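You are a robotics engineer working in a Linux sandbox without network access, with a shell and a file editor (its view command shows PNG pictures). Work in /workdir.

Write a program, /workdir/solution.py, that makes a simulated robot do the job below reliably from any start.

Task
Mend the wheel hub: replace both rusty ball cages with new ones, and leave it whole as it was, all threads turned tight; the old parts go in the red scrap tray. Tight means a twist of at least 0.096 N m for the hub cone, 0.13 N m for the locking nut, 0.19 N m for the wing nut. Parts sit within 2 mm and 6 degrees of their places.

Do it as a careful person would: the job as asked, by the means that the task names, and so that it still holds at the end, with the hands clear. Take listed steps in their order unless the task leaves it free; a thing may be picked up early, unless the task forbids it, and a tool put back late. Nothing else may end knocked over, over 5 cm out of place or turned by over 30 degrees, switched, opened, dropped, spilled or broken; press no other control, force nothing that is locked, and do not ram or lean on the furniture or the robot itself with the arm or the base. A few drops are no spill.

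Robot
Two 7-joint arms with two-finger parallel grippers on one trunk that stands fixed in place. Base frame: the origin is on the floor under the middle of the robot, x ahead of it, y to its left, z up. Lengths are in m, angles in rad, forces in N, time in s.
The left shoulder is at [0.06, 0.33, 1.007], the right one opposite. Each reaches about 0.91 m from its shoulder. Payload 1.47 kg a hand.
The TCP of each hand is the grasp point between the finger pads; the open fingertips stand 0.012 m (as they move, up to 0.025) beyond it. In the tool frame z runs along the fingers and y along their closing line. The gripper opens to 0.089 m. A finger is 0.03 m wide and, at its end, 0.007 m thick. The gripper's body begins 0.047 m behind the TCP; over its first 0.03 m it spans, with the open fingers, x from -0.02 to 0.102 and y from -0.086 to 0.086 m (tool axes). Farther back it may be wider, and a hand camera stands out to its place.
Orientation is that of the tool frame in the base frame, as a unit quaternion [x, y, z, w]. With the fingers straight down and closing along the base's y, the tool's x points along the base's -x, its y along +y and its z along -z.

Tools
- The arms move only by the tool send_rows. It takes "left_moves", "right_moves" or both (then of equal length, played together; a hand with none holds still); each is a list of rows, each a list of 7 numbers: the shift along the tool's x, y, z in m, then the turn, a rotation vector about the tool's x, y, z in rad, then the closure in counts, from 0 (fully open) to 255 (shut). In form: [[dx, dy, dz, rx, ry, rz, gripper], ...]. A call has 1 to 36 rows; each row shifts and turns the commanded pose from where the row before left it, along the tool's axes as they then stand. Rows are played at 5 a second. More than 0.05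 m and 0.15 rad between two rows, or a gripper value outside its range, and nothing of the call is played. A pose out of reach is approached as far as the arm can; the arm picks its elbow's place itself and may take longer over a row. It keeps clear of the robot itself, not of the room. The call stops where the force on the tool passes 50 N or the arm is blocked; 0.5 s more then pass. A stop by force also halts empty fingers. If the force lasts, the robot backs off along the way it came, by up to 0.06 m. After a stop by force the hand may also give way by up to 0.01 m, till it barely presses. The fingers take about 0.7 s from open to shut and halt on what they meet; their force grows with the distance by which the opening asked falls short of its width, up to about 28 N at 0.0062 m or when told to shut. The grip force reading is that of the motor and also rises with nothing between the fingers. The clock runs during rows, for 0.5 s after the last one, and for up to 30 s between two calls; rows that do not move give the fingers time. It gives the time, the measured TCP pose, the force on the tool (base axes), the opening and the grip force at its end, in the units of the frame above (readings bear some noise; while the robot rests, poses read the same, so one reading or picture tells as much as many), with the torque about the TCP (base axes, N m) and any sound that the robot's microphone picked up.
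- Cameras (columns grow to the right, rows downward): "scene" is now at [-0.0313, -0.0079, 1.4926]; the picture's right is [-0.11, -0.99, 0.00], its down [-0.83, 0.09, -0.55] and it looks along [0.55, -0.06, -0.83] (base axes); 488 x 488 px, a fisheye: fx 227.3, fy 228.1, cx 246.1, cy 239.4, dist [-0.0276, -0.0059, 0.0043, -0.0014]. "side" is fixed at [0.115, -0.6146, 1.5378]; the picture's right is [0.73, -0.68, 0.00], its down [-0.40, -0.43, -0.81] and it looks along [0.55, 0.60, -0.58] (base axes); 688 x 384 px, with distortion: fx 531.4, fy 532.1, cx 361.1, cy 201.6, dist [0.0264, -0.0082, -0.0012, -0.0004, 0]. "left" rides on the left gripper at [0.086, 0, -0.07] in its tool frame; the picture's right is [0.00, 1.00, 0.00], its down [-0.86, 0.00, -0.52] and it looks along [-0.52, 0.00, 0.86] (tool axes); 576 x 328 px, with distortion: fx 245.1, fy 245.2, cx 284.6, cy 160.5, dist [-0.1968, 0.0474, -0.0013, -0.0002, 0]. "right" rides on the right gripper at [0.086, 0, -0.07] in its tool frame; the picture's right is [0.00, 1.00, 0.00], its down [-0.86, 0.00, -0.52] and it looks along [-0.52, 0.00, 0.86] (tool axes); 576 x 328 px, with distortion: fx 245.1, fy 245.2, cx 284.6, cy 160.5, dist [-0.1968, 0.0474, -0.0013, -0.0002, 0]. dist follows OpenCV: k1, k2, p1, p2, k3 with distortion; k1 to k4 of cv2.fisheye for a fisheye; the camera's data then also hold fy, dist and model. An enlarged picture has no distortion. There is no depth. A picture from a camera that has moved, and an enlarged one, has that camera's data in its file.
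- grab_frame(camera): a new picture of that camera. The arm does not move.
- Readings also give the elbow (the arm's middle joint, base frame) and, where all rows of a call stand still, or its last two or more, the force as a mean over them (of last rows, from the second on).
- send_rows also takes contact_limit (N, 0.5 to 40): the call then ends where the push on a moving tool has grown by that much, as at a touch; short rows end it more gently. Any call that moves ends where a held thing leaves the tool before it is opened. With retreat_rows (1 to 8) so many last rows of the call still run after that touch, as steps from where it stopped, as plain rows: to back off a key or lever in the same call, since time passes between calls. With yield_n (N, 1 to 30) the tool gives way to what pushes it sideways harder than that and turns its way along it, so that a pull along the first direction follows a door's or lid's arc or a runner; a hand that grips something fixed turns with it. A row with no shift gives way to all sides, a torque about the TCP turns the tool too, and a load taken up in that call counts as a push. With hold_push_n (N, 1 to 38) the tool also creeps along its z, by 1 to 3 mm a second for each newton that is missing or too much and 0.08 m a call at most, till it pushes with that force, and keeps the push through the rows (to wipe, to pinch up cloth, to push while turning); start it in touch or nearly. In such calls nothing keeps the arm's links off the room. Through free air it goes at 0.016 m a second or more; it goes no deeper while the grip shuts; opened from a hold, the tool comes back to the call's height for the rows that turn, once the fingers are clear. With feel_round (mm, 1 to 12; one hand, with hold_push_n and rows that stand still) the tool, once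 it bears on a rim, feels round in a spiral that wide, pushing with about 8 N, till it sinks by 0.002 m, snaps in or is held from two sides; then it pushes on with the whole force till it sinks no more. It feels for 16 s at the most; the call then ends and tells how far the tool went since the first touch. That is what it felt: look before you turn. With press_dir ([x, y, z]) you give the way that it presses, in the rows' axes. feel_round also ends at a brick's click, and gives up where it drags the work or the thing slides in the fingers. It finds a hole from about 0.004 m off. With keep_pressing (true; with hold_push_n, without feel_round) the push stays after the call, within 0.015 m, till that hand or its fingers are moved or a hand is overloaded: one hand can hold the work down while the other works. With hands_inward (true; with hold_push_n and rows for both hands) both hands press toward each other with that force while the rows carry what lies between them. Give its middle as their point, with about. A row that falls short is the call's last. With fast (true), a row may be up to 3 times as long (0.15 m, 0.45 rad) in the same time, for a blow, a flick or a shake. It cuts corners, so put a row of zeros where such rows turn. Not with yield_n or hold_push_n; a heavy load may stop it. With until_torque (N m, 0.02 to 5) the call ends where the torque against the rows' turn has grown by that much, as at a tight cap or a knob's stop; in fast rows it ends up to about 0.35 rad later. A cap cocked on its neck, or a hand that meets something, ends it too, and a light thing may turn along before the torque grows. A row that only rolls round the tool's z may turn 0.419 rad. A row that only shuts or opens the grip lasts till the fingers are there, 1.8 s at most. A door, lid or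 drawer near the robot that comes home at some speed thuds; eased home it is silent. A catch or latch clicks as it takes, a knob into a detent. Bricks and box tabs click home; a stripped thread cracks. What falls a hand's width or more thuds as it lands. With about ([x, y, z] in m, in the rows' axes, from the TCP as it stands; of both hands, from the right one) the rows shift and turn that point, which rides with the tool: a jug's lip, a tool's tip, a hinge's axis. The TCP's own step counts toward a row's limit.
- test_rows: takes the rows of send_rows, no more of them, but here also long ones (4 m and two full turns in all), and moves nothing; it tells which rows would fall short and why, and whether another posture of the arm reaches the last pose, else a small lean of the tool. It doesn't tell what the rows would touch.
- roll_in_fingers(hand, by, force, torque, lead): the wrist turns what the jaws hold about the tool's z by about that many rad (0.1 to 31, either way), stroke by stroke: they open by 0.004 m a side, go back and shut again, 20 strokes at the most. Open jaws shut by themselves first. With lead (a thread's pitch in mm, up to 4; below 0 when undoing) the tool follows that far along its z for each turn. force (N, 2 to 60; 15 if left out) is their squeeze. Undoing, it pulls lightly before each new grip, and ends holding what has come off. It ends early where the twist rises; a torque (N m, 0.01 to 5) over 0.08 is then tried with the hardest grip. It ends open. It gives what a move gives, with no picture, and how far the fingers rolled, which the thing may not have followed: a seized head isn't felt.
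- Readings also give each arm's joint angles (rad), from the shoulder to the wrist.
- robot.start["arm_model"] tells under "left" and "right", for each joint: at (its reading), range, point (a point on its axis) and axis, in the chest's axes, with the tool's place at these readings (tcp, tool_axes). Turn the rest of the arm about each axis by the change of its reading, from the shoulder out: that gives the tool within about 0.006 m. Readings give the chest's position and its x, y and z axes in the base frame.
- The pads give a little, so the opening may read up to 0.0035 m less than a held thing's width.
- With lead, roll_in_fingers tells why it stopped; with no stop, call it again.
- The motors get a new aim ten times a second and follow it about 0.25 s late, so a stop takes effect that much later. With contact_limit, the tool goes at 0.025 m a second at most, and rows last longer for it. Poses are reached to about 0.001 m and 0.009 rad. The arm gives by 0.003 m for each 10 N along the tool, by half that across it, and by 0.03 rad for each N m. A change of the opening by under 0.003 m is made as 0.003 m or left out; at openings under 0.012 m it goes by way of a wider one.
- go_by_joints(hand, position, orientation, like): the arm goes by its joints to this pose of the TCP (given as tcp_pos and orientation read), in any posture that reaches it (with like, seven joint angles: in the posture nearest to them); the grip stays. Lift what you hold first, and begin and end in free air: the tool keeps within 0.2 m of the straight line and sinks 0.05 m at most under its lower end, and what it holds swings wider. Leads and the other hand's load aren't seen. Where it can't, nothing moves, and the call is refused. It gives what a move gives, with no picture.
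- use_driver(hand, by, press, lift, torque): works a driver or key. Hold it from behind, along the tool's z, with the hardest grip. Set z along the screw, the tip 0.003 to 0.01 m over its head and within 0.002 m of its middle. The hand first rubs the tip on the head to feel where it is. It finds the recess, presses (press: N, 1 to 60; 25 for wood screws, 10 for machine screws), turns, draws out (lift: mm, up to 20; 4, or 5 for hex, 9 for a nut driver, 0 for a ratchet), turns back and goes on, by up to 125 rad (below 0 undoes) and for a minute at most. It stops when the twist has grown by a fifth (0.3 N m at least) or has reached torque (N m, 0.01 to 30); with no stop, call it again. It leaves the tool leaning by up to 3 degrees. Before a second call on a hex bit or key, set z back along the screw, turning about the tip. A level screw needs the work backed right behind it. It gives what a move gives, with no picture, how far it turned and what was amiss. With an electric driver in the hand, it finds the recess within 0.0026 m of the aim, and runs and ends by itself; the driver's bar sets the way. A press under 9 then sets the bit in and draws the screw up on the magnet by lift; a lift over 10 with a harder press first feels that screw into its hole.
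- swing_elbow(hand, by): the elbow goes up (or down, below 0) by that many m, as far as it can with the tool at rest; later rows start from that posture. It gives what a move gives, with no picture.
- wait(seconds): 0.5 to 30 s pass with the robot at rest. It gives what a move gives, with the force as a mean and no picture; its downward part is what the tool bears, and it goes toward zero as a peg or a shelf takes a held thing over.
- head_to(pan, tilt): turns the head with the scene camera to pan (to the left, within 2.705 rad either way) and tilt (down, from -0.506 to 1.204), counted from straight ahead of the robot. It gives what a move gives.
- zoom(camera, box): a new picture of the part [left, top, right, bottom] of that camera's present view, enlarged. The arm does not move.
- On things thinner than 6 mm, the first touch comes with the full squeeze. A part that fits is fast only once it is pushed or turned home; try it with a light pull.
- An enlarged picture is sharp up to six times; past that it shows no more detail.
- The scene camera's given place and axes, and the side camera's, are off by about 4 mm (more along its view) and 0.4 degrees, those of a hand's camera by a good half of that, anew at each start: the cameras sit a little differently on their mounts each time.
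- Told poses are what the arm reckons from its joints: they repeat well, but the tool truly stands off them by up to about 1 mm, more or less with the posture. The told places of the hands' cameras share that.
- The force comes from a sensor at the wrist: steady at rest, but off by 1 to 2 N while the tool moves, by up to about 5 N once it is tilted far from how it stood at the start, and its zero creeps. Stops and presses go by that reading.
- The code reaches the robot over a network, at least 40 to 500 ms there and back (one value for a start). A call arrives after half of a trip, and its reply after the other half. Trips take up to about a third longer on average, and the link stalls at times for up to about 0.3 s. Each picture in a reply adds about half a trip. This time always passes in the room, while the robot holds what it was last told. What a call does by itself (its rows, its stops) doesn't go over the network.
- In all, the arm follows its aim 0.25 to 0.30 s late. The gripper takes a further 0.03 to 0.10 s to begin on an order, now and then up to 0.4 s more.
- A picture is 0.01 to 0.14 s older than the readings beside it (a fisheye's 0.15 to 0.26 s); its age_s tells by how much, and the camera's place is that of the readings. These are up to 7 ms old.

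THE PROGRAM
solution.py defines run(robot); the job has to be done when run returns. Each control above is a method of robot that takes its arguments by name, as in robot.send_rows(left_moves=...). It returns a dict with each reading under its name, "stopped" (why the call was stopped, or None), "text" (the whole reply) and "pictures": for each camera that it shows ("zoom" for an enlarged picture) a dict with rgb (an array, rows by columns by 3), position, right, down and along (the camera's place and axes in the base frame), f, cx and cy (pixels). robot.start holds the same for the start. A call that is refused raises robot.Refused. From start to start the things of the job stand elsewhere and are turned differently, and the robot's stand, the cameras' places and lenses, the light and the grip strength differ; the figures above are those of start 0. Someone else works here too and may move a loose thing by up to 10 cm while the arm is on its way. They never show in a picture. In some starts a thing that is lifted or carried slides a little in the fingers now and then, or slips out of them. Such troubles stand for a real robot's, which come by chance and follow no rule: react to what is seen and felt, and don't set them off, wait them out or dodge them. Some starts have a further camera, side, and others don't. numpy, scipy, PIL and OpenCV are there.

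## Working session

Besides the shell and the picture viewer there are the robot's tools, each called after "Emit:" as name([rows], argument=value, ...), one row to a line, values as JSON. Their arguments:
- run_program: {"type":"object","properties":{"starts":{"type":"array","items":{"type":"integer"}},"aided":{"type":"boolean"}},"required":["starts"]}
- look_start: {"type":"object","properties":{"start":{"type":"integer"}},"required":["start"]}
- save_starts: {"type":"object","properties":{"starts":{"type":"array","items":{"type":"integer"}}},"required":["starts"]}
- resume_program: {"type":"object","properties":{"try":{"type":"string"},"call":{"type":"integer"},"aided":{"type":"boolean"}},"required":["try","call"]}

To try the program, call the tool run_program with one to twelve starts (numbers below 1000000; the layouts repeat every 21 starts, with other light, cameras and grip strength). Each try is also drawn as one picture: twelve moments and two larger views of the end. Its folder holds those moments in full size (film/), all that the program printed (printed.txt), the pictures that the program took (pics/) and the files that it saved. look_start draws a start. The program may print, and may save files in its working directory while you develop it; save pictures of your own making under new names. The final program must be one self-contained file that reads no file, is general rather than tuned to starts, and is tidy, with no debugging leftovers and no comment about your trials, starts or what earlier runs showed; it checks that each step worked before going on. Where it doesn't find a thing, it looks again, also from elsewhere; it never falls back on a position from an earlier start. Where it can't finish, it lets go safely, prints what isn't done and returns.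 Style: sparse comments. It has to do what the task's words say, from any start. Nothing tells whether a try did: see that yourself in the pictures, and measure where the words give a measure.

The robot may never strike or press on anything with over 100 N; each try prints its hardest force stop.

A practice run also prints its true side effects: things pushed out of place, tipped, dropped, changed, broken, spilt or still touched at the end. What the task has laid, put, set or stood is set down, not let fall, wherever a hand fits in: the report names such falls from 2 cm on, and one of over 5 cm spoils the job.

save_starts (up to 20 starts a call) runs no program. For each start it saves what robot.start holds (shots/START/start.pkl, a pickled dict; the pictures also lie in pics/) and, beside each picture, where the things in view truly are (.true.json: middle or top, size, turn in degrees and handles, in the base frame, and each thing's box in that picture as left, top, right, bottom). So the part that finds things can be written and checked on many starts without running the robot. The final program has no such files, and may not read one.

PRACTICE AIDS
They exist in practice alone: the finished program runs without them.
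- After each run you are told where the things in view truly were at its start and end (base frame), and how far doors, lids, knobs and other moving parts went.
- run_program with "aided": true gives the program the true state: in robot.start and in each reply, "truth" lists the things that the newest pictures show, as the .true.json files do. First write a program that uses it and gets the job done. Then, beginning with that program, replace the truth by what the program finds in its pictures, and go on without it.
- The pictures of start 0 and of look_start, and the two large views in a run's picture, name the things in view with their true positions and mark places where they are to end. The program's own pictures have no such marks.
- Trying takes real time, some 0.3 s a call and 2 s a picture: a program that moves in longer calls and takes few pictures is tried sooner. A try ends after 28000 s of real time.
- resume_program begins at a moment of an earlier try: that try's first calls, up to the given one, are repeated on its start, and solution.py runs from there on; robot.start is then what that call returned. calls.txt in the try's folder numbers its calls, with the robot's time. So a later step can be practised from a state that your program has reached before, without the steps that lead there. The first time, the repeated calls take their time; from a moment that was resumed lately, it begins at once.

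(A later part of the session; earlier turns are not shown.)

```bash
cd /workdir && for s in 10 2 6; do echo == $s; cut -c1-175 runs/020_start$s/log.txt | head -70; done
```

```text
== 10
  24 axle top       [  0.   -0.6 202. ] w0.0 F [-0.4, 0.0, 0.4] Tz 0.01 far along as the tool got | 
B 0.7587413601349979
  35 grip wing      [  0.5  -0.8 180.4] w18.7 F [-1.3, 0.4, 0.2] Tz 0.01  | wing n [  0   0 166] y-90 t0
  36  break         [  0.6  -0.8 180.4] w18.7 F [0.1, 0.3, 0.1] Tz -0.08  | wing n [  0   0 166] y-90 t0
 122  off 6.45      [  0.1   0.3 189.1] w18.7 F [0.3, -2.5, -0.8] Tz -0.01  | wing n [  0   0 174] y50 t1
hub [0.47 0.49] [0.0509902  0.07348469]
 127 held           [  0.5   0.9 214.8] w18.7 F [-0.4, 0.0, 0.0] Tz -0.01  | wing n [  0   0 200] y-129 t0
 130 over           [-114.8   60.8   37.3] w18.7 F [-0.2, 0.6, -0.1] Tz -0.01  | wing n [-116   60   22] y166 t0
 133 set -0.0       [-113.7   60.3   26.5] w18.7 F [-0.6, 0.6, 0.4] Tz -0.01 far along as the tool got | wing n [-115   60   11] y166 t0
 135 parked         [-115.3   60.4   70.9] w30.7 F [-0.7, -0.2, -0.1] Tz -0.01  | wing n [-115   60   11] y166 t0
 143 grip lock      [  0.5   0.8 171.4] w16.8 F [-0.5, 1.1, 0.3] Tz 0.0  | lockin [  0   0 150] y-90 t0
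 145  break         [  0.5   0.7 171.5] w17.3 F [0.4, 0.3, -0.1] Tz -0.19  | lockin [  0   0 150] y-83 t0
 208  off 6.70      [ -1.1   1.1 181.2] w17.3 F [-1.0, 2.8, -0.8] Tz 0.0  | lockin [  0  -1 158] y160 t0
 213 held           [ -0.9   0.5 215. ] w17.3 F [-0.4, 0.0, 0.1] Tz -0.01  | lockin [  0   0 193] y-139 t0
 216 over           [-115.3    0.6   38.9] w17.3 F [-0.5, -0.5, 0.4] Tz 0.0  | lockin [-114    0   16] y-144 t0
 218 set 0.9        [-115.8    0.    26.9] w17.3 F [-0.2, 0.0, 0.3] Tz 0.0 far along as the tool got | lockin [-115   -1    4] y-144 t0
 220 parked         [-116.4   -0.1   71.4] w29.3 F [-0.6, -0.1, -0.1] Tz -0.02  | lockin [-115   -1    4] y-144 t0
 228 grip shield    [  0.2   0.2 159.1] w34.8 F [-0.4, -0.2, 0.4] Tz 0.0  | dust s [  0   0 139] y-90 t0
 231 held           [  0.5   0.3 213.9] w34.8 F [-0.1, 0.2, -0.1] Tz 0.01  | dust s [  0   0 194] y-90 t0
 233 over           [-115.7  -59.8   37.5] w34.8 F [-0.6, 0.1, -0.1] Tz 0.0  | dust s [-116  -61   18] y-90 t0
 235 set 0.4        [-115.3  -59.7   26.4] w34.8 F [-0.2, 0.3, 0.7] Tz 0.0 far along as the tool got | dust s [-116  -61    7] y-90 t0
 237 parked         [-116.   -59.5   70.6] w46.1 F [-1.0, 0.2, -0.5] Tz -0.01  | dust s [-116  -61    6] y-90 t0
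 245 grip hub       [  0.2   0.5 159.8] w16.8 F [-0.4, 0.0, -0.1] Tz 0.0  | hub co [  0   0 135] y-90 t0
 246  break         [  0.2   0.5 159.8] w17.3 F [-0.3, 0.2, 0.1] Tz -0.16  | hub co [  0   0 135] y-82 t0
 298  off 5.86      [  0.8   0.3 167.7] w17.3 F [-0.3, -0.2, -0.1] Tz 0.0  | hub co [  0   0 141] y-141 t0
 304 held           [  1.4   0.8 215. ] w17.3 F [-0.4, -0.3, -0.3] Tz -0.01  | hub co [ -1  -1 188] y-80 t0
 308 over           [-34.3 200.3  44.1] w17.3 F [-0.5, -0.2, -0.2] Tz 0.0  | hub co [-35 199  17] y-68 t0
 310 set 2.3        [-33.7 199.8  33.8] w17.3 F [-0.5, 0.4, 0.5] Tz -0.01 far along as the tool got | hub co [-35 199   7] y-68 t0
 312 parked         [-35.  199.9  78.4] w29.3 F [-0.8, 0.3, -0.1] Tz 0.0  | hub co [-35 199   7] y-68 t0
 325 rim -0.3       [-13.7   6.  149.9] w29.3 F [-0.5, 0.0, 0.6] Tz 0.03 far along as the tool got | 
 326 grip upper     [-13.6   6.1 150.2] w25.2 F [-0.5, -0.1, 0.3] Tz 0.04  | rusty  [  0   0 127] y-90 t0
 334 tray           [   7.6 -244.6  147.2] w25.2 F [-0.3, 0.0, -0.1] Tz 0.01  | rusty  [  11 -249  120] y-108 t20; red sc [  15 -230   12] y-90 t0
 338 in tray        [   7.1 -245.3   40.2] w25.2 F [-0.6, -0.3, 0.0] Tz 0.05  | rusty  [  12 -250   14] y-108 t20
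 341 left           [   7.5 -244.6  139.9] w36.5 F [-0.7, 0.0, 0.4] Tz 0.03  | rusty  [  12 -249    7] y-110 t0
 358 grip shell     [ -6.3   1.  127. ] w51.6 F [-0.9, -0.2, 0.0] Tz 0.02  | hub sh [ 0  0 91] y-90 t0
 364 held           [ -6.5   1.8 261.2] w51.6 F [-0.6, -0.1, -0.7] Tz 0.0  | hub sh [  0   1 225] y-90 t0
 368 over           [-35.2 279.9  83.6] w51.6 F [-0.7, 0.1, -0.8] Tz -0.04  | hub sh [-29 281  48] y-70 t0
 371 set -0.5       [-34.9 279.3  71.9] w51.6 F [-0.2, 0.0, 0.4] Tz -0.02 far along as the tool got | hub sh [-29 281  36] y-70 t0
 373 parked         [-35.9 279.4 101.1] w63.6 F [-0.4, -0.2, 0.1] Tz 0.01  | hub sh [-29 281  36] y-70 t0
 380 down           [-8.8  1.  71.2] w39.6 F [0.0, -0.3, 0.5] Tz 0.02  | 
 383 grip lower     [-8.8  0.6 72. ] w25.9 F [-1.1, -0.1, 0.7] Tz 0.01  | rusty  [ 0  0 55] y-90 t0; rusty  [  12 -249    7] y-110 t0
 390 held           [ -8.8   0.7 205. ] w25.9 F [-0.3, 0.0, 0.3] Tz -0.01  | rusty  [  0   0 188] y-90 t0; rusty  [  12 -249    7] y-110 t0
 392 ** MOVED axle jig [0.7   0.1   0.848] -> [0.679 0.059 0.848] -61.0 0 tcp [ 0.706 -0.108  0.87 ]
 392 tray           [   5.7 -207.8  111.2] w25.9 F [-0.7, 0.0, 0.4] Tz 0.0  | rusty  [   9 -209   92] y-104 t18; rusty  [  12 -249    7] y-110 t0; red sc [  15 -230   12] y-90
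 396 in tray        [   5.8 -207.    32.7] w25.9 F [0.0, -0.4, 0.5] Tz 0.01  | rusty  [   9 -208   14] y-104 t18; rusty  [  12 -249    7] y-110 t0
 398 left           [   5.8 -207.3  102.7] w35.5 F [-0.3, 0.1, 0.3] Tz 0.0  | rusty  [   8 -208    7] y-103 t0; rusty  [  12 -249    7] y-110 t0
 404 new            [-114.3 -206.2   75. ] w39.1 F [-0.6, -0.1, 0.0] Tz 0.02  | new ba [-105 -150   15] y-90 t0; new ba [-105 -210   15] y-90 t0
 407 down           [-114.2 -207.3   29.6] w39.1 F [-0.6, 0.2, 0.5] Tz -0.01  | 
 410 grip new       [-113.7 -207.2   32.5] w25.2 F [-0.4, 0.0, 0.4] Tz 0.01  | new ba [-105 -150   15] y-90 t0; new ba [-105 -210   15] y-90 t0
 420 above 3        [ -8.2   0.7 200.9] w25.2 F [-0.3, -0.2, -0.1] Tz 0.01  | new ba [-105 -150   15] y-90 t0; new ba [  1   0 183] y-76 t0
 425 seated 80.8    [ -8.6  -0.1 152.9] w25.2 F [-1.8, 0.8, 0.2] Tz -0.05 far along as the tool got | new ba [-105 -150   15] y-90 t0; new ba [  1  -1 135] y-76 t0
 428 lower new      [ -8.3  -0.2 191.3] w39.1 F [-0.4, -0.2, 0.4] Tz 0.01  | new ba [-105 -150   15] y-90 t0; new ba [ 0  3 19] y-86 t0
 431 fetch          [-34.4 279.  116.5] w65.3 F [-0.6, -0.4, -0.2] Tz 0.01  | hub sh [-29 281  36] y-70 t0
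 436 grip           [-35.1 279.   71.8] w51.6 F [-0.4, -0.2, 0.4] Tz -0.01  | hub sh [-29 281  36] y-70 t0
 444 above 1        [ -6.3   0.6 252.9] w51.6 F [-0.8, -0.4, -0.5] Tz 0.04  | hub sh [  0   0 217] y-90 t0
 450 seated 51.3    [ -5.9   1.  178.1] w51.6 F [0.6, 0.3, -0.2] Tz 0.07 far along as the tool got | hub sh [  0   0 142] y-90 t0
 452 shell on       [ -7.5  -0.5 220. ] w65.5 F [-0.8, -0.5, 0.4] Tz 0.04  | new ba [-105 -150   15] y-90 t0; hub sh [66 55 26] y-44 t90; new ba [ 0  3 19] y-86 t0
 456 new            [-105.2 -151.8   84.4] w39.6 F [-0.4, 0.0, 0.0] Tz -0.01  | new ba [-105 -150   15] y-90 t0; new ba [ 0  3 19] y-86 t0
 461 grip new       [-105.  -149.9   36.2] w25.9 F [-0.9, 0.0, -0.1] Tz 0.0  | new ba [-105 -150   15] y-90 t0; new ba [ 0  3 19] y-86 t0
 467 above 1        [  0.5   0.5 205. ] w25.9 F [-0.7, -0.6, 0.0] Tz 0.0  | new ba [  1   0 184] y-90 t0; new ba [ 0  3 19] y-86 t0
 474 seated -3.1    [  0.4   0.4 149.1] w25.9 F [-0.4, -0.4, -0.1] Tz 0.0  | new ba [  1   0 128] y-90 t0; new ba [ 0  3 19] y-86 t0
 476 upper new      [  0.7  -0.1 219.9] w40.1 F [-0.7, -0.7, 0.0] Tz 0.0  | new ba [ 1  3 25] y-90 t0; new ba [ 0  3 19] y-86 t0
 479 fetch          [-35.2 199.   78.7] w30.7 F [-0.6, 0.0, 0.2] Tz -0.01  | hub co [-35 199   7] y-68 t0
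 483 grip           [-32.6 199.5  34.6] w16.8 F [-0.3, -0.1, 0.4] Tz -0.01  | hub co [-35 198   7] y-67 t0
 497 above 3        [  0.5  -0.3 214.9] w16.8 F [-0.7, -0.1, 0.2] Tz 0.0  | hub co [ -1   0 188] y-140 t0
 503 seated -3.4    [  0.3   0.5 165.2] w16.8 F [-0.4, -0.3, -0.3] Tz 0.0  | hub co [ -1   1 138] y-140 t0
 512 ** MOVED hub cone [0.698 0.099 0.895] -> [0.706 0.103 0.794] -70.0 20 tcp [0.699 0.099 0.921]
     torques []
 616  tight 10.00   [ -0.7  -0.4 147.6] w0.0 F [-0.6, -0.2, -0.3] Tz -0.01  | hub co [ 6  3 35] y-70 t20
 618  done          [ -0.4  -0.8 218.9] w30.7 F [-0.2, -0.4, -0.4] Tz -0.02  | hub co [ 6  3 35] y-70 t20
== 2
  24 axle top       [ -0.2   0.2 202.7] w0.0 F [-0.1, -0.1, 0.2] Tz 0.0 far along as the tool got | 
B 0.7594413601349979
  33 grip wing      [  0.4   0.5 180.8] w18.8 F [2.8, -0.6, -0.2] Tz 0.0  | wing n [  0   0 166] y-90 t0
  34  break         [  0.3   0.  180.8] w18.8 F [3.5, -0.5, -0.2] Tz -0.09  | wing n [  0   0 166] y-90 t0
 123  off 6.43      [  0.9  -0.4 189.9] w18.3 F [0.1, 0.2, -0.5] Tz 0.0  | wing n [  0   0 175] y46 t0
hub [ 0.58 -0.61] [0.04       0.03741657]
 128 held           [  1.1  -0.5 215.3] w18.3 F [-0.1, 0.2, -0.7] Tz 0.0  | wing n [  1   0 200] y-133 t0
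 131 over           [-114.4   59.8   39. ] w18.3 F [-0.4, -0.2, -0.2] Tz 0.0  | wing n [-115   60   23] y167 t0
 134 ** SLIDE wing nut [ 1.2  1.6 -0.3] tilt 0 w 18.3 tcp [0.535 0.109 0.786]
 134 set 0.3        [-114.9   59.4   26.8] w18.3 F [0.0, -0.1, 0.2] Tz 0.0 far along as the tool got | wing n [-116   60   12] y167 t0
 136 parked         [-114.8   60.2   72.3] w30.7 F [-0.2, 0.2, -0.3] Tz 0.0  | wing n [-116   60   11] y167 t0
 144 grip lock      [  0.7  -0.5 171.6] w16.8 F [0.2, 0.9, 0.0] Tz 0.01  | lockin [  0   0 150] y-90 t0
 145  break         [  0.7  -0.5 171.6] w17.1 F [-0.2, 0.7, 0.3] Tz -0.19  | lockin [  0   0 150] y-83 t0
 219  off 7.51      [  0.5  -1.4 180.1] w16.8 F [0.2, 0.5, -0.2] Tz -0.01  | lockin [  0  -1 158] y94 t1
 225 held           [  0.7  -0.6 214.5] w16.8 F [-0.1, -0.2, -0.6] Tz -0.01  | lockin [  0  -1 193] y155 t0
 227 over           [-115.3   -0.2   37.7] w16.8 F [-0.5, -0.3, -0.5] Tz 0.0  | lockin [-116    0   15] y156 t0
 230 set 0.2        [-115.    -0.1   26.2] w16.8 F [-0.1, 0.2, 0.0] Tz 0.0 far along as the tool got | lockin [-116    0    4] y156 t0
 232 parked         [-115.1   -0.6   71.8] w29.3 F [-0.1, -0.1, 0.5] Tz 0.0  | lockin [-116    1    4] y156 t0
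 240 grip shield    [  0.5  -0.9 158.4] w34.8 F [0.0, 0.2, 0.1] Tz 0.0  | dust s [  0   0 139] y-90 t0
 244 held           [  0.7  -1.3 214.8] w34.8 F [0.0, 0.1, -0.2] Tz 0.0  | dust s [  0  -1 196] y-90 t0
 246 over           [-114.7  -59.8   38.3] w34.8 F [-0.2, 0.2, -0.3] Tz 0.0  | dust s [-115  -59   19] y-89 t0
 249 set -0.4       [-115.2  -60.3   25.6] w34.8 F [0.1, 0.3, 0.5] Tz 0.0 far along as the tool got | dust s [-116  -60    7] y-90 t0
 251 parked         [-115.6  -59.4   70.5] w46.1 F [-0.3, 0.3, -0.5] Tz 0.0  | dust s [-116  -60    6] y-90 t0
 256 grip hub       [  0.6  -0.5 159.2] w17.1 F [0.3, -0.1, -0.2] Tz 0.01  | hub co [  0   0 135] y-90 t0
 258  break         [  0.6  -0.5 159.2] w16.8 F [0.1, 0.4, -0.2] Tz -0.15  | hub co [  0   0 135] y-82 t0
 312  off 5.85      [  0.3  -0.7 167.5] w16.8 F [-0.2, -0.1, -0.1] Tz 0.0  | hub co [  0   0 141] y-145 t0
 318 held           [  0.7  -0.3 214.9] w16.8 F [-0.1, 0.3, -0.5] Tz 0.0  | hub co [  0   0 189] y-85 t0
 321 over           [-34.4 200.6  43.2] w16.8 F [0.0, -0.1, -0.2] Tz 0.01  | hub co [-36 201  17] y-67 t0
 324 set 1.7        [-34.2 199.7  33.2] w16.8 F [0.0, 0.1, 0.0] Tz 0.0 far along as the tool got | hub co [-35 200   7] y-67 t0
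 326 parked         [-35.1 200.4  77.9] w29.3 F [-0.2, 0.6, -0.1] Tz 0.01  | hub co [-35 200   7] y-67 t0
 340 rim -0.6       [-13.    5.8 149.6] w29.3 F [-0.5, 0.1, 0.9] Tz 0.03 far along as the tool got | 
 341 grip upper     [-12.8   5.7 150.5] w25.2 F [-0.6, -0.1, 2.5] Tz 0.05  | rusty  [  0  -1 128] y-91 t2
 348 tray           [   7.1 -244.3  147.4] w25.2 F [-0.8, 0.0, -0.1] Tz 0.05  | rusty  [  11 -248  121] y-109 t21; red sc [  15 -230   12] y-90 t0
 352 in tray        [   6.7 -243.9   40.3] w25.2 F [-0.4, 0.3, -0.4] Tz 0.0  | rusty  [  11 -248   14] y-109 t21
 354 left           [   6.8 -243.7  140.2] w36.5 F [-0.9, 0.0, -0.6] Tz 0.06  | rusty  [   9 -248    7] y-107 t0
 369 grip shell     [ -5.8   0.6 127. ] w51.3 F [-0.1, -0.3, 0.2] Tz 0.03  | hub sh [ 0  0 91] y-90 t0
 375 held           [ -6.1   0.3 262.4] w51.3 F [-0.5, 0.4, -0.8] Tz -0.03  | hub sh [  0   0 226] y-90 t0
 379 over           [-34.  280.4  85.8] w51.3 F [0.1, 0.0, -0.6] Tz 0.0  | hub sh [-28 283  50] y-65 t0
 382 set -0.7       [-33.6 279.8  71.7] w51.3 F [0.4, 0.2, 1.0] Tz 0.01  | hub sh [-28 282  36] y-65 t0
 384 parked         [-33.6 280.  100.9] w63.2 F [-0.1, -0.2, 0.6] Tz 0.02  | hub sh [-28 282  36] y-65 t0
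 392 down           [-8.2  0.5 72.8] w39.1 F [0.1, 0.1, 0.1] Tz 0.0  | 
 393 grip lower     [-8.4  0.5 72.8] w25.5 F [0.0, 0.1, 0.2] Tz -0.01  | rusty  [ 0  0 55] y-90 t0; rusty  [   9 -248    7] y-107 t0
 400 held           [ -8.1   0.2 206.8] w25.5 F [0.0, 0.1, 0.1] Tz 0.0  | rusty  [  0  -1 189] y-90 t0; rusty  [   9 -248    7] y-107 t0
 403 ** MOVED axle jig [0.65  0.05  0.848] -> [0.631 0.01  0.848] -65.0 0 tcp [ 0.656 -0.157  0.872]
 403 tray           [   5.5 -207.4  112.8] w25.5 F [-0.8, 0.2, -0.2] Tz 0.0  | rusty  [   8 -207   92] y-104 t18; rusty  [   9 -248    7] y-107 t0; red sc [  15 -230   12] y-9
 407 in tray        [   5.7 -206.8   33.8] w25.5 F [-0.1, 0.1, 0.0] Tz 0.0  | rusty  [   8 -207   14] y-104 t18; rusty  [   9 -248    7] y-107 t0
 410 left           [   6.1 -206.4  104.1] w35.7 F [-0.1, 0.3, -0.1] Tz -0.02  | rusty  [   6 -208    7] y-104 t0; rusty  [   9 -248    7] y-107 t0
 416 new            [-113.4 -205.6   76. ] w39.1 F [0.1, -0.1, 0.0] Tz 0.02  | new ba [-105 -150   15] y-90 t0; new ba [-105 -210   15] y-90 t0
 419 down           [-114.5 -206.    31.9] w39.1 F [-0.2, -0.1, 0.2] Tz 0.03  | 
 422 grip new       [-113.3 -206.7   32. ] w25.5 F [-0.4, -0.7, 0.1] Tz -0.01  | new ba [-105 -150   15] y-90 t0; new ba [-105 -210   15] y-90 t0
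 431 above 3        [ -8.4   0.4 200.6] w25.5 F [-0.3, -0.1, 0.0] Tz 0.01  | new ba [-105 -150   15] y-90 t0; new ba [  1   0 184] y-76 t0
 441 seated -2.9    [-8.6  0.9 69.2] w25.5 F [-0.2, -0.2, 0.2] Tz 0.03  | new ba [-105 -150   15] y-90 t0; new ba [ 0  0 52] y-76 t0
 443 lower new      [ -8.8   0.9 109.1] w39.7 F [0.2, 0.2, -0.1] Tz -0.02  | new ba [-105 -150   15] y-90 t0; new ba [ 0  2 19] y-79 t0
 447 fetch          [-32.6 280.5 117.6] w65.5 F [0.1, 0.1, 0.4] Tz 0.0  | hub sh [-28 282  36] y-65 t0
 452 grip           [-33.4 279.6  72.1] w51.3 F [0.0, -0.1, 0.2] Tz 0.01  | hub sh [-28 282  36] y-65 t0
 462 above 3        [ -5.8   0.  252.9] w51.3 F [-0.1, -0.2, -0.5] Tz 0.03  | hub sh [  0   0 217] y-90 t0
 468 seated 56.8    [ -4.6   1.3 183.9] w51.3 F [0.3, 1.2, -1.5] Tz 0.01 far along as the tool got | hub sh [  1   1 147] y-90 t0
 471 shell on       [ -5.4   0.1 220.1] w65.3 F [-0.4, 0.0, 0.2] Tz 0.01  | new ba [-105 -150   15] y-90 t0; hub sh [46 58 26] y-39 t90; new ba [ 1  0 19] y-79 t0
 474 new            [-106.1 -150.8   85.2] w39.1 F [-0.7, -0.5, 0.0] Tz 0.0  | new ba [-105 -150   15] y-90 t0; new ba [ 1  0 19] y-79 t0
 481 grip new       [-104.7 -150.6   36.2] w26.1 F [-0.5, -0.2, 1.7] Tz 0.01  | new ba [-105 -150   15] y-91 t0; new ba [ 1  0 19] y-79 t0
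 488 above 1        [  0.4  -0.5 205.6] w26.1 F [-0.4, -0.2, -0.5] Tz 0.0  | new ba [  0   0 184] y-91 t0; new ba [ 1  0 19] y-79 t0
 495 seated -3.1    [  0.2  -0.7 149.1] w26.1 F [-0.5, 0.0, -0.3] Tz 0.01  | new ba [  0   0 128] y-91 t0; new ba [ 1  0 19] y-79 t0
 497 upper new      [  0.3  -0.8 220. ] w40.0 F [-0.4, -0.2, 0.1] Tz 0.01  | new ba [ 0  1 25] y-91 t0; new ba [ 1  0 19] y-79 t0
 501 fetch          [-35.  199.4  80. ] w30.7 F [-0.3, -0.3, -0.1] Tz 0.01  | hub co [-35 200   7] y-67 t0
 507 grip           [-34.3 199.6  33.1] w16.8 F [-0.6, -0.1, 0.3] Tz 0.01  | hub co [-35 200   7] y-67 t0
 524 above 3        [  0.3  -0.9 214. ] w16.8 F [-0.3, -0.3, -0.4] Tz 0.0  | hub co [  0   0 188] y-146 t1
 530 seated -2.1    [  0.3  -0.9 165. ] w16.8 F [-0.2, -0.3, -0.2] Tz 0.0  | hub co [  0   0 139] y-146 t1
     torques []
 648  tight 10.00   [ -1.2  -1.6 168.1] w0.0 F [-0.6, 0.0, -0.6] Tz 0.0  | hub co [ 0  4 32] y-90 t0
 650  done          [  0.   -1.3 220.9] w30.7 F [-0.3, 0.0, -0.2] Tz 0.01  | hub co [ 0  4 32] y-90 t0
== 6
  24 axle top       [  0.3   0.4 202.3] w0.0 F [0.0, 0.1, 0.3] Tz 0.0 far along as the tool got | 
B 0.7590413601349979
  34 grip wing      [ -0.2   0.1 179.6] w18.7 F [1.4, -0.1, -0.1] Tz 0.0  | wing n [  0   0 166] y-90 t0
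  36  break         [ -0.3   0.2 179.7] w18.7 F [1.9, -1.2, -0.2] Tz -0.09  | wing n [  0   0 166] y-90 t0
 120  off 6.46      [  0.   -0.2 189.7] w18.7 F [-0.1, -0.1, -0.2] Tz 0.0  | wing n [  0   0 175] y52 t0
hub [-0.03 -0.26] [0.0678233  0.05830952]
 124 held           [ -0.3  -0.2 215.2] w18.7 F [0.0, 0.0, -0.3] Tz -0.02  | wing n [  0   0 200] y-127 t0
 127 over           [-114.9   60.3   37.9] w18.7 F [-0.1, 0.1, -0.2] Tz 0.0  | wing n [-115   61   23] y163 t0
 130 set -0.1       [-114.9   60.1   26.4] w18.7 F [0.2, 0.1, 0.5] Tz 0.01 far along as the tool got | wing n [-115   60   11] y164 t0
 132 parked         [-115.2   60.6   71. ] w30.8 F [0.2, 0.3, -0.1] Tz 0.0  | wing n [-115   60   11] y164 t0
 141 grip lock      [  0.   -0.1 172.3] w16.8 F [-0.5, 0.8, 0.1] Tz 0.01  | lockin [  0   0 150] y-90 t0
 142  break         [  0.   -0.1 172.4] w17.2 F [0.8, 0.1, 0.1] Tz -0.19  | lockin [  0   0 150] y-82 t0
 205  off 6.71      [ -0.6  -0.8 181.9] w16.8 F [0.1, 0.3, -0.2] Tz -0.01  | lockin [ -1   0 159] y165 t1
 210 held           [ -0.7  -0.6 215.3] w16.8 F [0.5, 0.5, 0.5] Tz 0.0  | lockin [ -1  -1 193] y-135 t0
 212 over           [-115.2   -0.4   38.1] w16.8 F [0.1, 0.1, -0.3] Tz 0.0  | lockin [-115    0   15] y-144 t0
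 215 set 0.7        [-114.9   -0.4   26.7] w16.8 F [-0.1, 0.2, 0.2] Tz 0.0 far along as the tool got | lockin [-115    0    4] y-144 t0
 217 parked         [-114.8    1.1   72.4] w29.3 F [0.2, 0.8, 0.0] Tz -0.01  | lockin [-115    0    4] y-144 t0
 221 grip shield    [ -0.1   0.1 158.4] w34.7 F [0.0, 0.5, 0.2] Tz 0.0  | dust s [  0   0 139] y-90 t0
 224 held           [  0.4   0.2 215.3] w34.7 F [0.2, 0.2, 0.1] Tz -0.01  | dust s [  1   0 196] y-90 t0
 226 over           [-116.   -59.4   38.1] w34.7 F [0.2, 0.3, -0.2] Tz 0.0  | dust s [-116  -59   19] y-90 t0
 229 set -0.4       [-115.6  -59.6   25.6] w34.7 F [0.2, 0.2, 0.6] Tz 0.01 far along as the tool got | dust s [-115  -59    7] y-90 t0
 231 parked         [-115.3  -58.8   70.8] w46.0 F [0.2, 0.5, -0.1] Tz -0.01  | dust s [-115  -59    6] y-90 t0
 237 grip hub       [  0.2  -0.4 159.4] w17.2 F [0.2, -0.2, 0.1] Tz 0.0  | hub co [  0   0 135] y-90 t0
 238  break         [  0.2  -0.3 159.4] w16.8 F [0.1, 0.4, 0.5] Tz -0.17  | hub co [  0   0 135] y-82 t0
 283  off 5.04      [  0.4   0.  166.4] w16.8 F [0.4, 0.3, -0.1] Tz 0.0  | hub co [  0   0 141] y-76 t0
 289 held           [  0.5  -0.3 214.4] w16.8 F [-0.3, 0.2, -0.2] Tz -0.01  | hub co [  0   0 189] y-15 t0
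 291 over           [-34.2 200.1  43.3] w16.8 F [0.4, 0.4, 0.0] Tz -0.01  | hub co [-35 200  17] y-7 t0
 294 set 1.3        [-34.4 200.2  32.8] w16.8 F [0.3, 0.3, 0.3] Tz 0.0 far along as the tool got | hub co [-35 200   7] y-7 t0
 296 parked         [-34.7 199.8  76.7] w29.3 F [0.3, 0.3, 0.1] Tz -0.01  | hub co [-35 200   7] y-7 t0
 314 rim -0.4       [-14.3   3.9 149.8] w29.3 F [-0.1, 0.5, 0.6] Tz -0.07 far along as the tool got | 
 315 grip upper     [-14.8   4.8 150.5] w25.4 F [0.3, 0.2, 2.4] Tz -0.04  | rusty  [  0   1 127] y-90 t0
 321 tray           [   5.1 -245.3  148.8] w25.4 F [-0.1, 0.4, 0.3] Tz -0.06  | rusty  [  11 -248  120] y-109 t20; red sc [  15 -230   12] y-90 t0
 325 in tray        [   5.5 -244.    41.3] w25.4 F [0.2, 0.5, 0.1] Tz -0.07  | rusty  [  11 -248   14] y-109 t20
 327 left           [   5.5 -244.4  140.3] w35.9 F [0.3, 0.3, 0.0] Tz -0.06  | rusty  [  11 -247    7] y-108 t0
 343 grip shell     [ -6.5  -1.4 127.5] w51.5 F [0.1, 0.4, 0.0] Tz -0.05  | hub sh [ 0 -1 91] y-90 t1
 350 held           [ -6.5  -0.7 262.4] w51.5 F [0.3, 0.4, -1.1] Tz -0.05  | hub sh [  0   0 226] y-90 t1
 353 over           [-34.9 281.4  84.8] w51.5 F [0.1, 0.3, -1.0] Tz -0.03  | hub sh [-29 284  49] y-74 t1
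 356 set -0.1       [-34.3 281.   72.3] w51.5 F [0.3, 0.6, 0.1] Tz -0.05 far along as the tool got | hub sh [-28 283  36] y-74 t1
 359 parked         [-35.1 280.1 101.1] w64.0 F [0.2, 0.2, -0.2] Tz -0.03  | hub sh [-28 284  36] y-74 t0
 366 down           [-9.8 -1.  70.6] w40.2 F [0.3, 0.4, 0.3] Tz -0.05  | 
 368 grip lower     [-9.3 -0.6 72.2] w26.1 F [-0.1, 0.3, -0.1] Tz -0.05  | rusty  [ 0  0 55] y-90 t0; rusty  [  11 -247    7] y-108 t0
 374 held           [ -9.   -0.2 206.1] w26.1 F [0.4, 0.4, -0.2] Tz -0.05  | rusty  [  0   0 189] y-90 t0; rusty  [  11 -247    7] y-108 t0
 376 ** MOVED axle jig [0.7   0.15  0.848] -> [0.689 0.122 0.848] -76.0 0 tcp [ 0.705 -0.038  0.965]
 376 tray           [   4.9 -188.2  206. ] w26.1 F [0.4, 0.5, -0.4] Tz -0.05  | rusty  [   8 -190  186] y-104 t16; rusty  [  11 -247    7] y-108 t0; red sc [  15 -230   12] y-
 380 in tray        [   7.  -189.1  127.4] w26.1 F [0.0, 0.5, -0.1] Tz -0.04  | rusty  [  11 -190  108] y-104 t16; rusty  [  11 -247    7] y-108 t0
 382 left           [   4.2 -188.8  196.6] w35.5 F [0.7, 0.3, -0.2] Tz -0.03  | rusty  [  -6 -186    7] y-95 t180; rusty  [  11 -247    7] y-108 t0
 385 new            [  -2.8 -194.5  212.8] w40.2 F [0.3, 0.4, -0.2] Tz -0.04  | new ba [-105 -150   15] y-90 t0; new ba [-105 -210   15] y-90 t0
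 388 down           [ -14.6 -192.   169.2] w40.2 F [0.3, 0.4, 0.0] Tz -0.04  | 
SETTLE FAR [-0.0992169  -0.01593645 -0.13714422]
 388 lost           [ -14.6 -192.   169.2] w40.2 F [0.3, 0.4, 0.0] Tz -0.04  | 
 390 lost           [ -14.7 -192.2  169.6] w40.2 F [0.3, 0.4, -0.3] Tz -0.03  | 
 392 lost           [  -2.1 -194.6  214.2] w88.9 F [0.2, 0.4, -0.3] Tz -0.04  | 
```

```bash
cd /workdir && awk '$1>=328 && $1<=352' runs/023_start11/log.txt | cut -c1-200; echo; awk '$1>=425 && $1<=640' runs/023_start11/log.txt | grep -v 'grip ' | cut -c1-170
```

```text
 328      . 8 contact=2 [-0.7 -0.2 124.8] yaw 2.74 w29.2 F [-0.5, 0.4, 0.2] Tz -0.03 stopped in row 7 (left hand): the force on the tool changed by as much
 328 > grip upper rusty cage
 329      . 1  [-0.1 -0.1 125.6] yaw 2.74 w25.2 F [-0.2, 0.5, 1.3] Tz -0.05 
 329 < grip upper rusty cage True place None undone 0.00 err None true [('[-0.8 -2.2 127.6]', -91.0, 1)]
 334    in hand upper rusty cage [-0.4 -1.6  3.9] tilt 2
 334      . 17 contact=10 [-0.4 -0.6 204.7] yaw 2.74 w25.2 F [-0.1, 0.1, -0.6] Tz -0.05 
 334 < take upper rusty cage True place None undone 0.00 err None true [('[-0.8 -2.2 208.6]', -91.0, 2)]
 334 > scrap upper rusty cage
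 336      . 13  [13.4 -197.1 204.2] yaw 2.43 w25.2 F [-0.6, 0.6, -0.5] Tz -0.03 
 336    picture 18 left
 336    share red 0.955
 337      . 20 contact=3 [15.9 -197.3 200.3] yaw 2.43 w25.2 F [-0.1, 0.4, -1.0] Tz -0.04 
 337 > find_tray 
 338      . 13  [15.6 -197.2 198.0] yaw 2.45 w25.2 F [-0.3, 0.5, -0.8] Tz -0.05 
 338    picture 19 left
 339      . 3  [-97.5 -103.9 191.8] yaw 2.52 w25.2 F [-0.2, 0.2, -0.8] Tz -0.02 
 339    picture 20 left
 339 < find_tray   
 344      . 12  [33.4 -254.1 54.8] yaw 2.43 w25.2 F [0.1, 0.0, -0.9] Tz -0.03 
 344    picture 21 left
 344    share red 1.000
 350      . 20 contact=3 [19.1 -254.6 6.6] yaw 2.43 w25.2 F [0.0, 0.3, 0.0] Tz -0.04 stopped in row 20 (left hand): the force on the tool changed by as muc
 352      . 3  [18.4 -254.5 46.4] yaw 2.48 w38.4 F [-0.2, 0.5, -0.3] Tz -0.06 
 352 < scrap upper rusty cage  place None undone 0.00 err None true [('[18.2 -257.2 7.6]', -107.0, 0)]
 352 > count_scrap 
 352 > find_tray 

 425      . 10  [-96.6 -151.1 50.7] yaw -0.36 w49.6 F [-0.4, 0.5, -0.2] Tz -0.01 
 425    picture 29 zoom
 425    match 0.65 [-102.6 -150.9 12.0] yaw 0.0
 425 < confirm new lower cage True place [-105.3 -149.9 12.0] undone 0.00 err None true [('[-105.8 -151.2 15.6]', -90.0, 0), ('[-105.8 -211.2 15.6]', -90.0, 0)]
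 425 > reach 
 428      . 8  [-103.6 -150.7 42.0] yaw -0.37 w39.6 F [-0.2, 0.5, -0.4] Tz -0.05 
 431      . 10 contact=4 [-102.3 -151.5 11.5] yaw -0.37 w39.6 F [-0.1, 0.6, -0.7] Tz -0.07 
 431 < reach  True 
 432      . 1  [-102.3 -151.5 11.6] yaw -0.37 w25.6 F [-0.2, 0.6, -0.2] Tz -0.07 
 433    in hand new lower cage [-0.4 -0.9  3.5] tilt 0
 433      . 3  [-109.4 -148.3 43.1] yaw -0.37 w25.6 F [-0.1, 0.6, -0.8] Tz -0.07 
 433 < pick new lower cage  place None undone 0.00 err None true [('[-109.8 -149.2 46.6]', -90.0, 0), ('[-105.8 -211.2 15.6]', -90.0, 0)]
 433 > slide_on new lower cage
 436      . 12  [-5.6 2.1 201.4] yaw -0.10 w25.6 F [0.0, 0.2, -0.4] Tz -0.04 
 438      . 4 contact=3 [2.3 -1.2 182.7] yaw -0.10 w25.6 F [0.0, 0.6, -1.1] Tz -0.08 
 439      . 3  [-0.3 0.5 181.1] yaw -0.10 w25.6 F [-0.1, 0.6, -0.5] Tz -0.08 
 440      . 3  [-0.5 0.1 182.9] yaw -0.10 w25.6 F [-0.1, 0.6, -0.5] Tz -0.07 
 442      . 3  [-0.2 -0.0 181.6] yaw -0.10 w25.6 F [-0.1, 0.4, -0.3] Tz -0.05 
 445      . 36 contact=3.5 [1.3 -0.5 155.7] yaw -0.10 w25.6 F [-0.4, 0.7, -0.4] Tz -0.09 stopped in row 15 (left hand): the force on the tool changed by as muc
 458      . 5 hold_pu=8 feel_ro=3 [1.2 -1.1 76.1] yaw -0.11 w25.2 F [-0.3, 0.7, -0.5] Tz -0.08 
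 460      . 16 contact=3.5 [1.4 -1.3 63.8] yaw -0.11 w25.2 F [-0.1, 0.8, -0.6] Tz -0.09 stopped in row 5 (left hand): the force on the tool changed by as much
 471      . 5 hold_pu=8 feel_ro=6 [0.1 0.1 51.1] yaw -0.11 w24.8 F [-0.6, 0.5, 0.6] Tz -0.1 stopped in row 5 (left hand): it sank and bears again, or is held from the lef
 471 < slide_on new lower cage True place None undone 0.00 err None true [('[-0.8 -1.2 55.6]', -80.0, 0), ('[-105.8 -211.2 15.6]', -90.0, 0)]
 472      . 3  [-0.4 0.8 91.2] yaw -0.10 w39.2 F [-0.1, 0.8, -0.2] Tz -0.09 
 472 < fit new lower cage  place None undone 0.00 err None true [('[-0.8 -1.2 55.6]', -80.0, 0), ('[-105.8 -211.2 15.6]', -90.0, 0)]
 472 === STEP 11 fit the hub shell call 205 axle [600.8 101.2] 0.7584000499999
 472 > fit hub shell
 472 > pick hub shell
 472 > confirm hub shell
 477      . 17  [-31.5 278.4 112.5] yaw 0.45 w71.2 F [-0.2, 0.4, 0.1] Tz -0.01 
 477    picture 30 zoom
 477    match 0.89 [-28.8 281.0 0.0] yaw 0.0
 477 < confirm hub shell True place [-32.6 278.4 0.0] undone 0.00 err [4.6 0.7] true [('[-31.8 278.8 36.6]', -59.0, 0)]
 477 > reach 
 480      . 9  [-32.1 278.6 30.3] yaw 0.45 w65.2 F [-0.1, 0.8, -0.1] Tz -0.09 
 482      . 10 contact=4 [-32.9 277.3 -0.7] yaw 0.45 w65.2 F [0.0, 0.7, -0.2] Tz -0.06 
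 482 < reach  True 
 484      . 1  [-32.6 277.8 -0.3] yaw 0.45 w51.2 F [-0.2, 0.7, -0.2] Tz -0.08 
 485    in hand hub shell [ 0.6 -0.9 36.5] tilt 1
 485      . 3  [-32.4 278.7 30.1] yaw 0.45 w51.2 F [-0.1, 0.9, -1.1] Tz -0.09 
 485 < pick hub shell  place None undone 0.00 err [4.6 0.7] true [('[-31.8 277.8 66.6]', -56.0, 1)]
 485 > slide_on hub shell
 489      . 15  [-0.0 -0.3 197.9] yaw -0.10 w51.2 F [-0.2, 0.7, -1.2] Tz -0.08 
 490      . 4 contact=3 [-0.0 0.2 181.8] yaw -0.10 w51.2 F [-0.3, 0.8, -1.4] Tz -0.08 
 498      . 36 contact=3.5 [-0.3 0.1 65.2] yaw -0.10 w51.2 F [-0.2, 0.7, -1.3] Tz -0.07 
 501      . 12 contact=3.5 [-0.0 -0.4 55.3] yaw -0.10 w51.2 F [-0.2, 0.5, -0.1] Tz -0.09 stopped in row 11 (left hand): the force on the tool changed by as muc
 501 < slide_on hub shell True place None undone 0.00 err [4.6 0.7] true [('[-0.8 -1.2 91.6]', -87.0, 1)]
 503      . 3  [-0.5 0.4 94.8] yaw -0.10 w64.4 F [0.0, 1.0, -0.2] Tz -0.11 
 503 < fit hub shell  place None undone 0.00 err [4.6 0.7] true [('[0.2 -0.2 91.6]', -87.0, 0)]
 503 === STEP 12 fit the new upper cage call 216 axle [600.8 101.2] 0.7584000499999
 503 > fit new upper cage
 503 > pick new upper cage
 503 > confirm new upper cage
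 507      . 15  [-105.9 -209.1 57.0] yaw -0.44 w49.2 F [0.2, 0.3, 0.4] Tz -0.01 
 507    picture 31 zoom
 507    match 0.68 [-102.5 -211.3 12.0] yaw 0.0
 507 < confirm new upper cage True place [-105.2 -210.1 12.0] undone 0.00 err None true [('[-0.8 -1.2 55.6]', -81.0, 0), ('[-105.8 -211.2 15.6]', -90.0, 0)]
 507 > reach 
 508      . 3  [-106.0 -210.2 42.2] yaw -0.44 w39.2 F [0.1, 0.3, -0.4] Tz -0.02 
 511      . 10 contact=4 [-106.0 -209.7 11.6] yaw -0.44 w39.2 F [-0.2, 0.5, -0.3] Tz -0.02 
 511 < reach  True 
 512      . 1  [-105.9 -209.8 12.0] yaw -0.44 w25.6 F [-0.3, 0.4, -0.1] Tz -0.02 
 514    in hand new upper cage [-1.1 -1.   3.5] tilt 0
 514      . 3  [-104.7 -210.2 42.1] yaw -0.44 w25.6 F [-0.2, 0.5, -0.5] Tz -0.01 
 514 < pick new upper cage  place None undone 0.00 err None true [('[-0.8 -1.2 55.6]', -81.0, 0), ('[-105.8 -211.2 45.6]', -90.0, 0)]
 514 > slide_on new upper cage
 517      . 13  [0.8 0.2 197.6] yaw -0.10 w25.6 F [-0.3, 0.5, -0.4] Tz -0.01 
 518      . 4 contact=3 [0.4 -0.5 182.0] yaw -0.10 w25.6 F [-0.3, 0.6, -0.6] Tz -0.02 
 520      . 3  [0.2 1.0 181.8] yaw -0.10 w25.6 F [-0.2, 0.7, -0.5] Tz -0.01 
 521      . 3  [-0.3 -0.4 182.0] yaw -0.10 w25.6 F [-0.1, 0.7, -0.5] Tz -0.01 
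 522      . 3  [-0.4 -0.3 182.0] yaw -0.10 w25.6 F [-0.5, 0.6, -0.4] Tz -0.01 
 523      . 3  [-0.2 0.3 181.9] yaw -0.10 w25.6 F [-0.4, 0.8, -0.4] Tz -0.01 
 529      . 30 contact=3.5 [0.3 0.1 128.6] yaw -0.10 w25.6 F [-0.5, 0.7, 0.3] Tz 0.0 stopped in row 27 (left hand): the force on the tool changed by as muc
 529 < slide_on new upper cage True place None undone 0.00 err None true [('[-0.8 -1.2 55.6]', -81.0, 0), ('[0.2 -1.2 132.6]', -71.0, 0)]
 531      . 3  [0.1 0.2 168.5] yaw -0.11 w38.8 F [0.0, 0.8, -0.8] Tz -0.01 
 531 < fit new upper cage  place None undone 0.00 err None true [('[-0.8 -1.2 55.6]', -81.0, 0), ('[0.2 -0.2 127.6]', -72.0, 0)]
 531 === STEP 13 fit the hub cone call 230 axle [600.8 101.2] 0.7584000499999
 531 > fit hub cone
 531 > pick hub cone
 531 > confirm hub cone
 535      . 14  [-35.6 200.4 54.2] yaw 0.29 w50.0 F [-0.3, 0.4, 0.0] Tz -0.02 
 535    picture 32 zoom
 535    match 0.91 [-32.5 200.7 0.0] yaw 0.3
 535 < confirm hub cone True place [-35.1 200.7 0.0] undone 3.33 err [ 2.5 -0.8] true [('[-35.8 198.8 7.6]', 107.0, 0)]
 535 > reach 
 537      . 3  [-35.4 200.2 30.7] yaw 0.29 w30.8 F [-0.3, 0.7, -0.3] Tz -0.02 
 539      . 10 contact=4 [-35.5 200.8 -0.3] yaw 0.29 w30.8 F [-0.4, 0.8, -0.3] Tz -0.02 
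 539 < reach  True 
 540      . 1  [-35.5 200.8 -0.1] yaw 0.29 w16.8 F [-0.5, 0.8, 0.0] Tz -0.02 
 542    in hand hub cone [-0.6 -1.1  7.4] tilt 0
 542      . 3  [-35.2 200.9 30.2] yaw 0.29 w16.8 F [-0.3, 0.8, -0.4] Tz -0.02 
 542 < pick hub cone  place None undone 3.33 err [ 2.5 -0.8] true [('[-35.8 199.8 37.6]', 107.0, 0)]
 542 > slide_on hub cone
 548      . 27  [0.5 -0.2 197.9] yaw 5.36 w16.8 F [-0.5, 0.7, -0.3] Tz -0.01 
 549 ** SLIDE hub cone [-1.7 -0.7  0.5] tilt 0 w 0.0168 at [-0.1 0.4 181.7]
 549      . 4 contact=3 [-0.1 0.4 181.7] yaw 5.36 w16.8 F [-0.2, 0.9, -0.4] Tz -0.01 
 551      . 3  [0.4 -1.1 182.2] yaw 5.36 w16.8 F [-0.3, 0.8, -0.6] Tz -0.01 
 552      . 3  [-0.2 0.7 181.8] yaw 5.36 w16.8 F [-0.3, 0.6, -0.7] Tz -0.02 
 553      . 3  [0.0 -0.4 182.2] yaw 5.36 w16.8 F [-0.3, 0.6, -0.6] Tz -0.02 
 556      . 29 contact=3.5 [0.0 -0.2 177.0] yaw 5.36 w16.8 F [-0.1, 0.7, -0.6] Tz -0.02 stopped in row 9 (left hand): the force on the tool changed by as much
 564      . 5 hold_pu=8 feel_ro=3 [0.2 0.1 130.9] yaw 5.36 w16.8 F [1.8, 0.0, -1.1] Tz -0.01 stopped in row 5 (left hand): it sank and bears again, or is held from the le
 564 < slide_on hub cone True place None undone 3.00 err [ 2.5 -0.8] true [('[-0.8 -1.2 138.6]', 37.0, 0)]
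 564 > tighten hub cone
 566      . 2  [-1.0 -0.0 131.3] yaw 5.36 w27.2 F [-0.3, 0.6, -0.4] Tz -0.02 
 567      . 3  [-0.3 -0.2 131.2] yaw 5.36 w27.2 F [-0.4, 0.7, -0.5] Tz -0.02 
 568      . 3  [0.2 0.5 131.1] yaw 5.36 w27.2 F [-0.3, 0.8, -0.5] Tz -0.02 
 570      . 3  [0.4 -0.7 131.0] yaw 5.36 w27.2 F [-0.2, 0.9, -0.4] Tz -0.01 
 571      . 3  [-0.3 0.6 131.2] yaw 5.36 w27.2 F [-0.3, 0.7, -0.4] Tz -0.01 
 572      . 1  [-0.4 0.5 131.2] yaw 5.36 w16.8 F [-1.1, 0.5, -0.2] Tz -0.02 
 573      . 1  [-0.0 -0.0 131.0] yaw 5.36 w16.8 F [-1.1, 0.8, 1.8] Tz -0.02 
 578      . 20 until_t=0.12 [0.0 0.1 129.5] yaw 0.12 w16.8 F [-0.6, 1.7, 2.7] Tz -0.04 
 581      . 14  [0.8 0.3 130.2] yaw 5.36 w27.2 F [0.0, 0.7, -0.7] Tz -0.02 
 582      . 1  [-0.0 0.1 129.7] yaw 5.36 w16.8 F [-1.3, 0.6, -0.1] Tz -0.01 
 583      . 1  [0.1 0.1 130.2] yaw 5.36 w16.8 F [-1.4, 0.8, 1.6] Tz -0.01 
 588      . 20 until_t=0.12 [0.2 -0.1 129.0] yaw 0.12 w16.8 F [-0.2, 1.0, 1.7] Tz 0.0 
 592      . 14  [0.3 0.7 127.9] yaw 5.36 w27.2 F [-0.4, 1.2, -0.3] Tz -0.01 
 593      . 1  [0.4 0.0 128.8] yaw 5.36 w16.8 F [-0.5, 1.0, 0.2] Tz -0.01 
 597      . 20 until_t=0.12 [-0.0 -0.1 128.0] yaw 0.12 w16.8 F [0.1, 0.8, -0.4] Tz -0.01 
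 601      . 14  [0.0 -0.6 127.6] yaw 5.36 w27.2 F [-0.3, 0.8, -0.4] Tz -0.01 
 602      . 1  [0.2 -0.1 127.8] yaw 5.36 w17.2 F [-0.2, 1.0, -0.3] Tz 0.0 
 605      . 20 until_t=0.12 [-0.3 0.5 128.0] yaw 0.12 w16.8 F [-1.8, 2.7, -0.4] Tz -0.13 stopped in row 14 (left hand): the torque grew by the amount asked; th
 606      . 2  [-0.3 0.5 128.0] yaw 2.20 w17.2 F [-1.0, 0.7, -0.3] Tz 0.15 
 607      . 1  [-0.1 0.4 128.0] yaw 2.15 w17.2 F [-0.4, 0.6, -0.4] Tz 0.31 
 609      . 3  [-0.1 0.3 177.8] yaw 2.15 w29.2 F [-0.2, 0.7, -0.5] Tz -0.02 
 609 < tighten hub cone  place None undone -0.01 err [ 2.5 -0.8] true [('[-0.8 -1.2 135.6]', 35.0, 0)]
 609 < fit hub cone  place None undone -0.01 err [ 2.5 -0.8] true [('[-0.8 -1.2 135.6]', 35.0, 0)]
 609 === STEP 14 fit the dust shield call 264 axle [600.8 101.2] 0.7584000499999
 609 > fit dust shield
 609 > pick dust shield
 609 > confirm dust shield
 613      . 18  [-114.2 -60.0 52.7] yaw -0.25 w54.4 F [-0.4, 0.9, -0.3] Tz -0.02 
 613    picture 33 zoom
 613    match 0.96 [-112.8 -60.4 0.0] yaw 0.0
 613 < confirm dust shield True place [-115.2 -59.8 0.0] undone 0.00 err [2.5 0. ] true [('[-115.8 -60.2 6.6]', -98.0, 0)]
 613 > reach 
 615      . 3  [-114.3 -59.8 30.7] yaw -0.25 w48.4 F [-0.6, 1.0, 0.0] Tz -0.02 
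 618      . 10 contact=4 [-115.0 -59.8 -0.1] yaw -0.25 w48.4 F [-0.2, 0.8, -0.6] Tz -0.01 
 618 < reach  True 
 619      . 1  [-115.1 -59.7 -0.2] yaw -0.25 w34.8 F [-0.3, 0.8, -0.4] Tz -0.01 
 621    in hand dust shield [-0.3 -1.3  7.3] tilt 0
 621      . 3  [-115.5 -59.8 30.3] yaw -0.25 w34.8 F [-0.2, 0.8, -0.6] Tz -0.02 
 621 < pick dust shield  place None undone 0.00 err [2.5 0. ] true [('[-115.8 -61.2 37.6]', -98.0, 0)]
 621 > slide_on dust shield
 623      . 10  [0.4 -0.3 197.9] yaw -0.10 w34.8 F [-0.1, 1.2, -0.2] Tz -0.02 
 625      . 7 contact=3 [0.4 -0.2 171.1] yaw -0.10 w34.8 F [-0.1, 0.6, -0.5] Tz -0.01 
 627      . 3  [-0.6 -0.1 170.6] yaw -0.10 w34.8 F [-0.2, 0.8, -0.5] Tz -0.02 
 628      . 3  [0.3 -0.5 171.4] yaw -0.10 w34.8 F [0.0, 0.9, -0.6] Tz -0.02 
 629      . 3  [-0.2 1.1 171.1] yaw -0.10 w34.8 F [-0.3, 0.8, -0.7] Tz -0.02 
 630      . 3  [0.2 -0.6 170.9] yaw -0.10 w34.8 F [-0.3, 0.9, -0.6] Tz -0.02 
 636      . 26 contact=3.5 [0.2 -0.6 133.0] yaw -0.10 w34.8 F [-0.4, 0.7, 0.0] Tz -0.01 stopped in row 23 (left hand): the force on the tool changed by as muc
 636 < slide_on dust shield True place None undone 0.00 err [2.5 0. ] true [('[-0.8 -2.2 139.6]', -89.0, 0)]
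 637      . 3  [-0.6 -0.8 172.7] yaw -0.10 w48.0 F [-0.3, 0.8, -0.7] Tz -0.02 
 637 < fit dust shield  place None undone 0.00 err [2.5 0. ] true [('[-0.8 -2.2 139.6]', -89.0, 0)]
 637 === STEP 15 fit the locking nut call 278 axle [600.8 101.2] 0.7584000499999
 637 > fit locking nut
 637 > pick locking nut
 637 > confirm locking nut
 640      . 11  [-114.4 0.2 47.6] yaw -0.14 w48.0 F [-0.3, 0.9, -0.4] Tz -0.01 
 640    picture 34 zoom
 640    match 0.96 [-112.3 0.4 0.0] yaw 0.9
 640 < confirm locking nut True place [-114.5 0.8 0.0] undone 6.66 err [ 2.2 -0.1] true [('[-115.8 -0.2 4.6]', -158.0, 0)]
 640 > reach 
```

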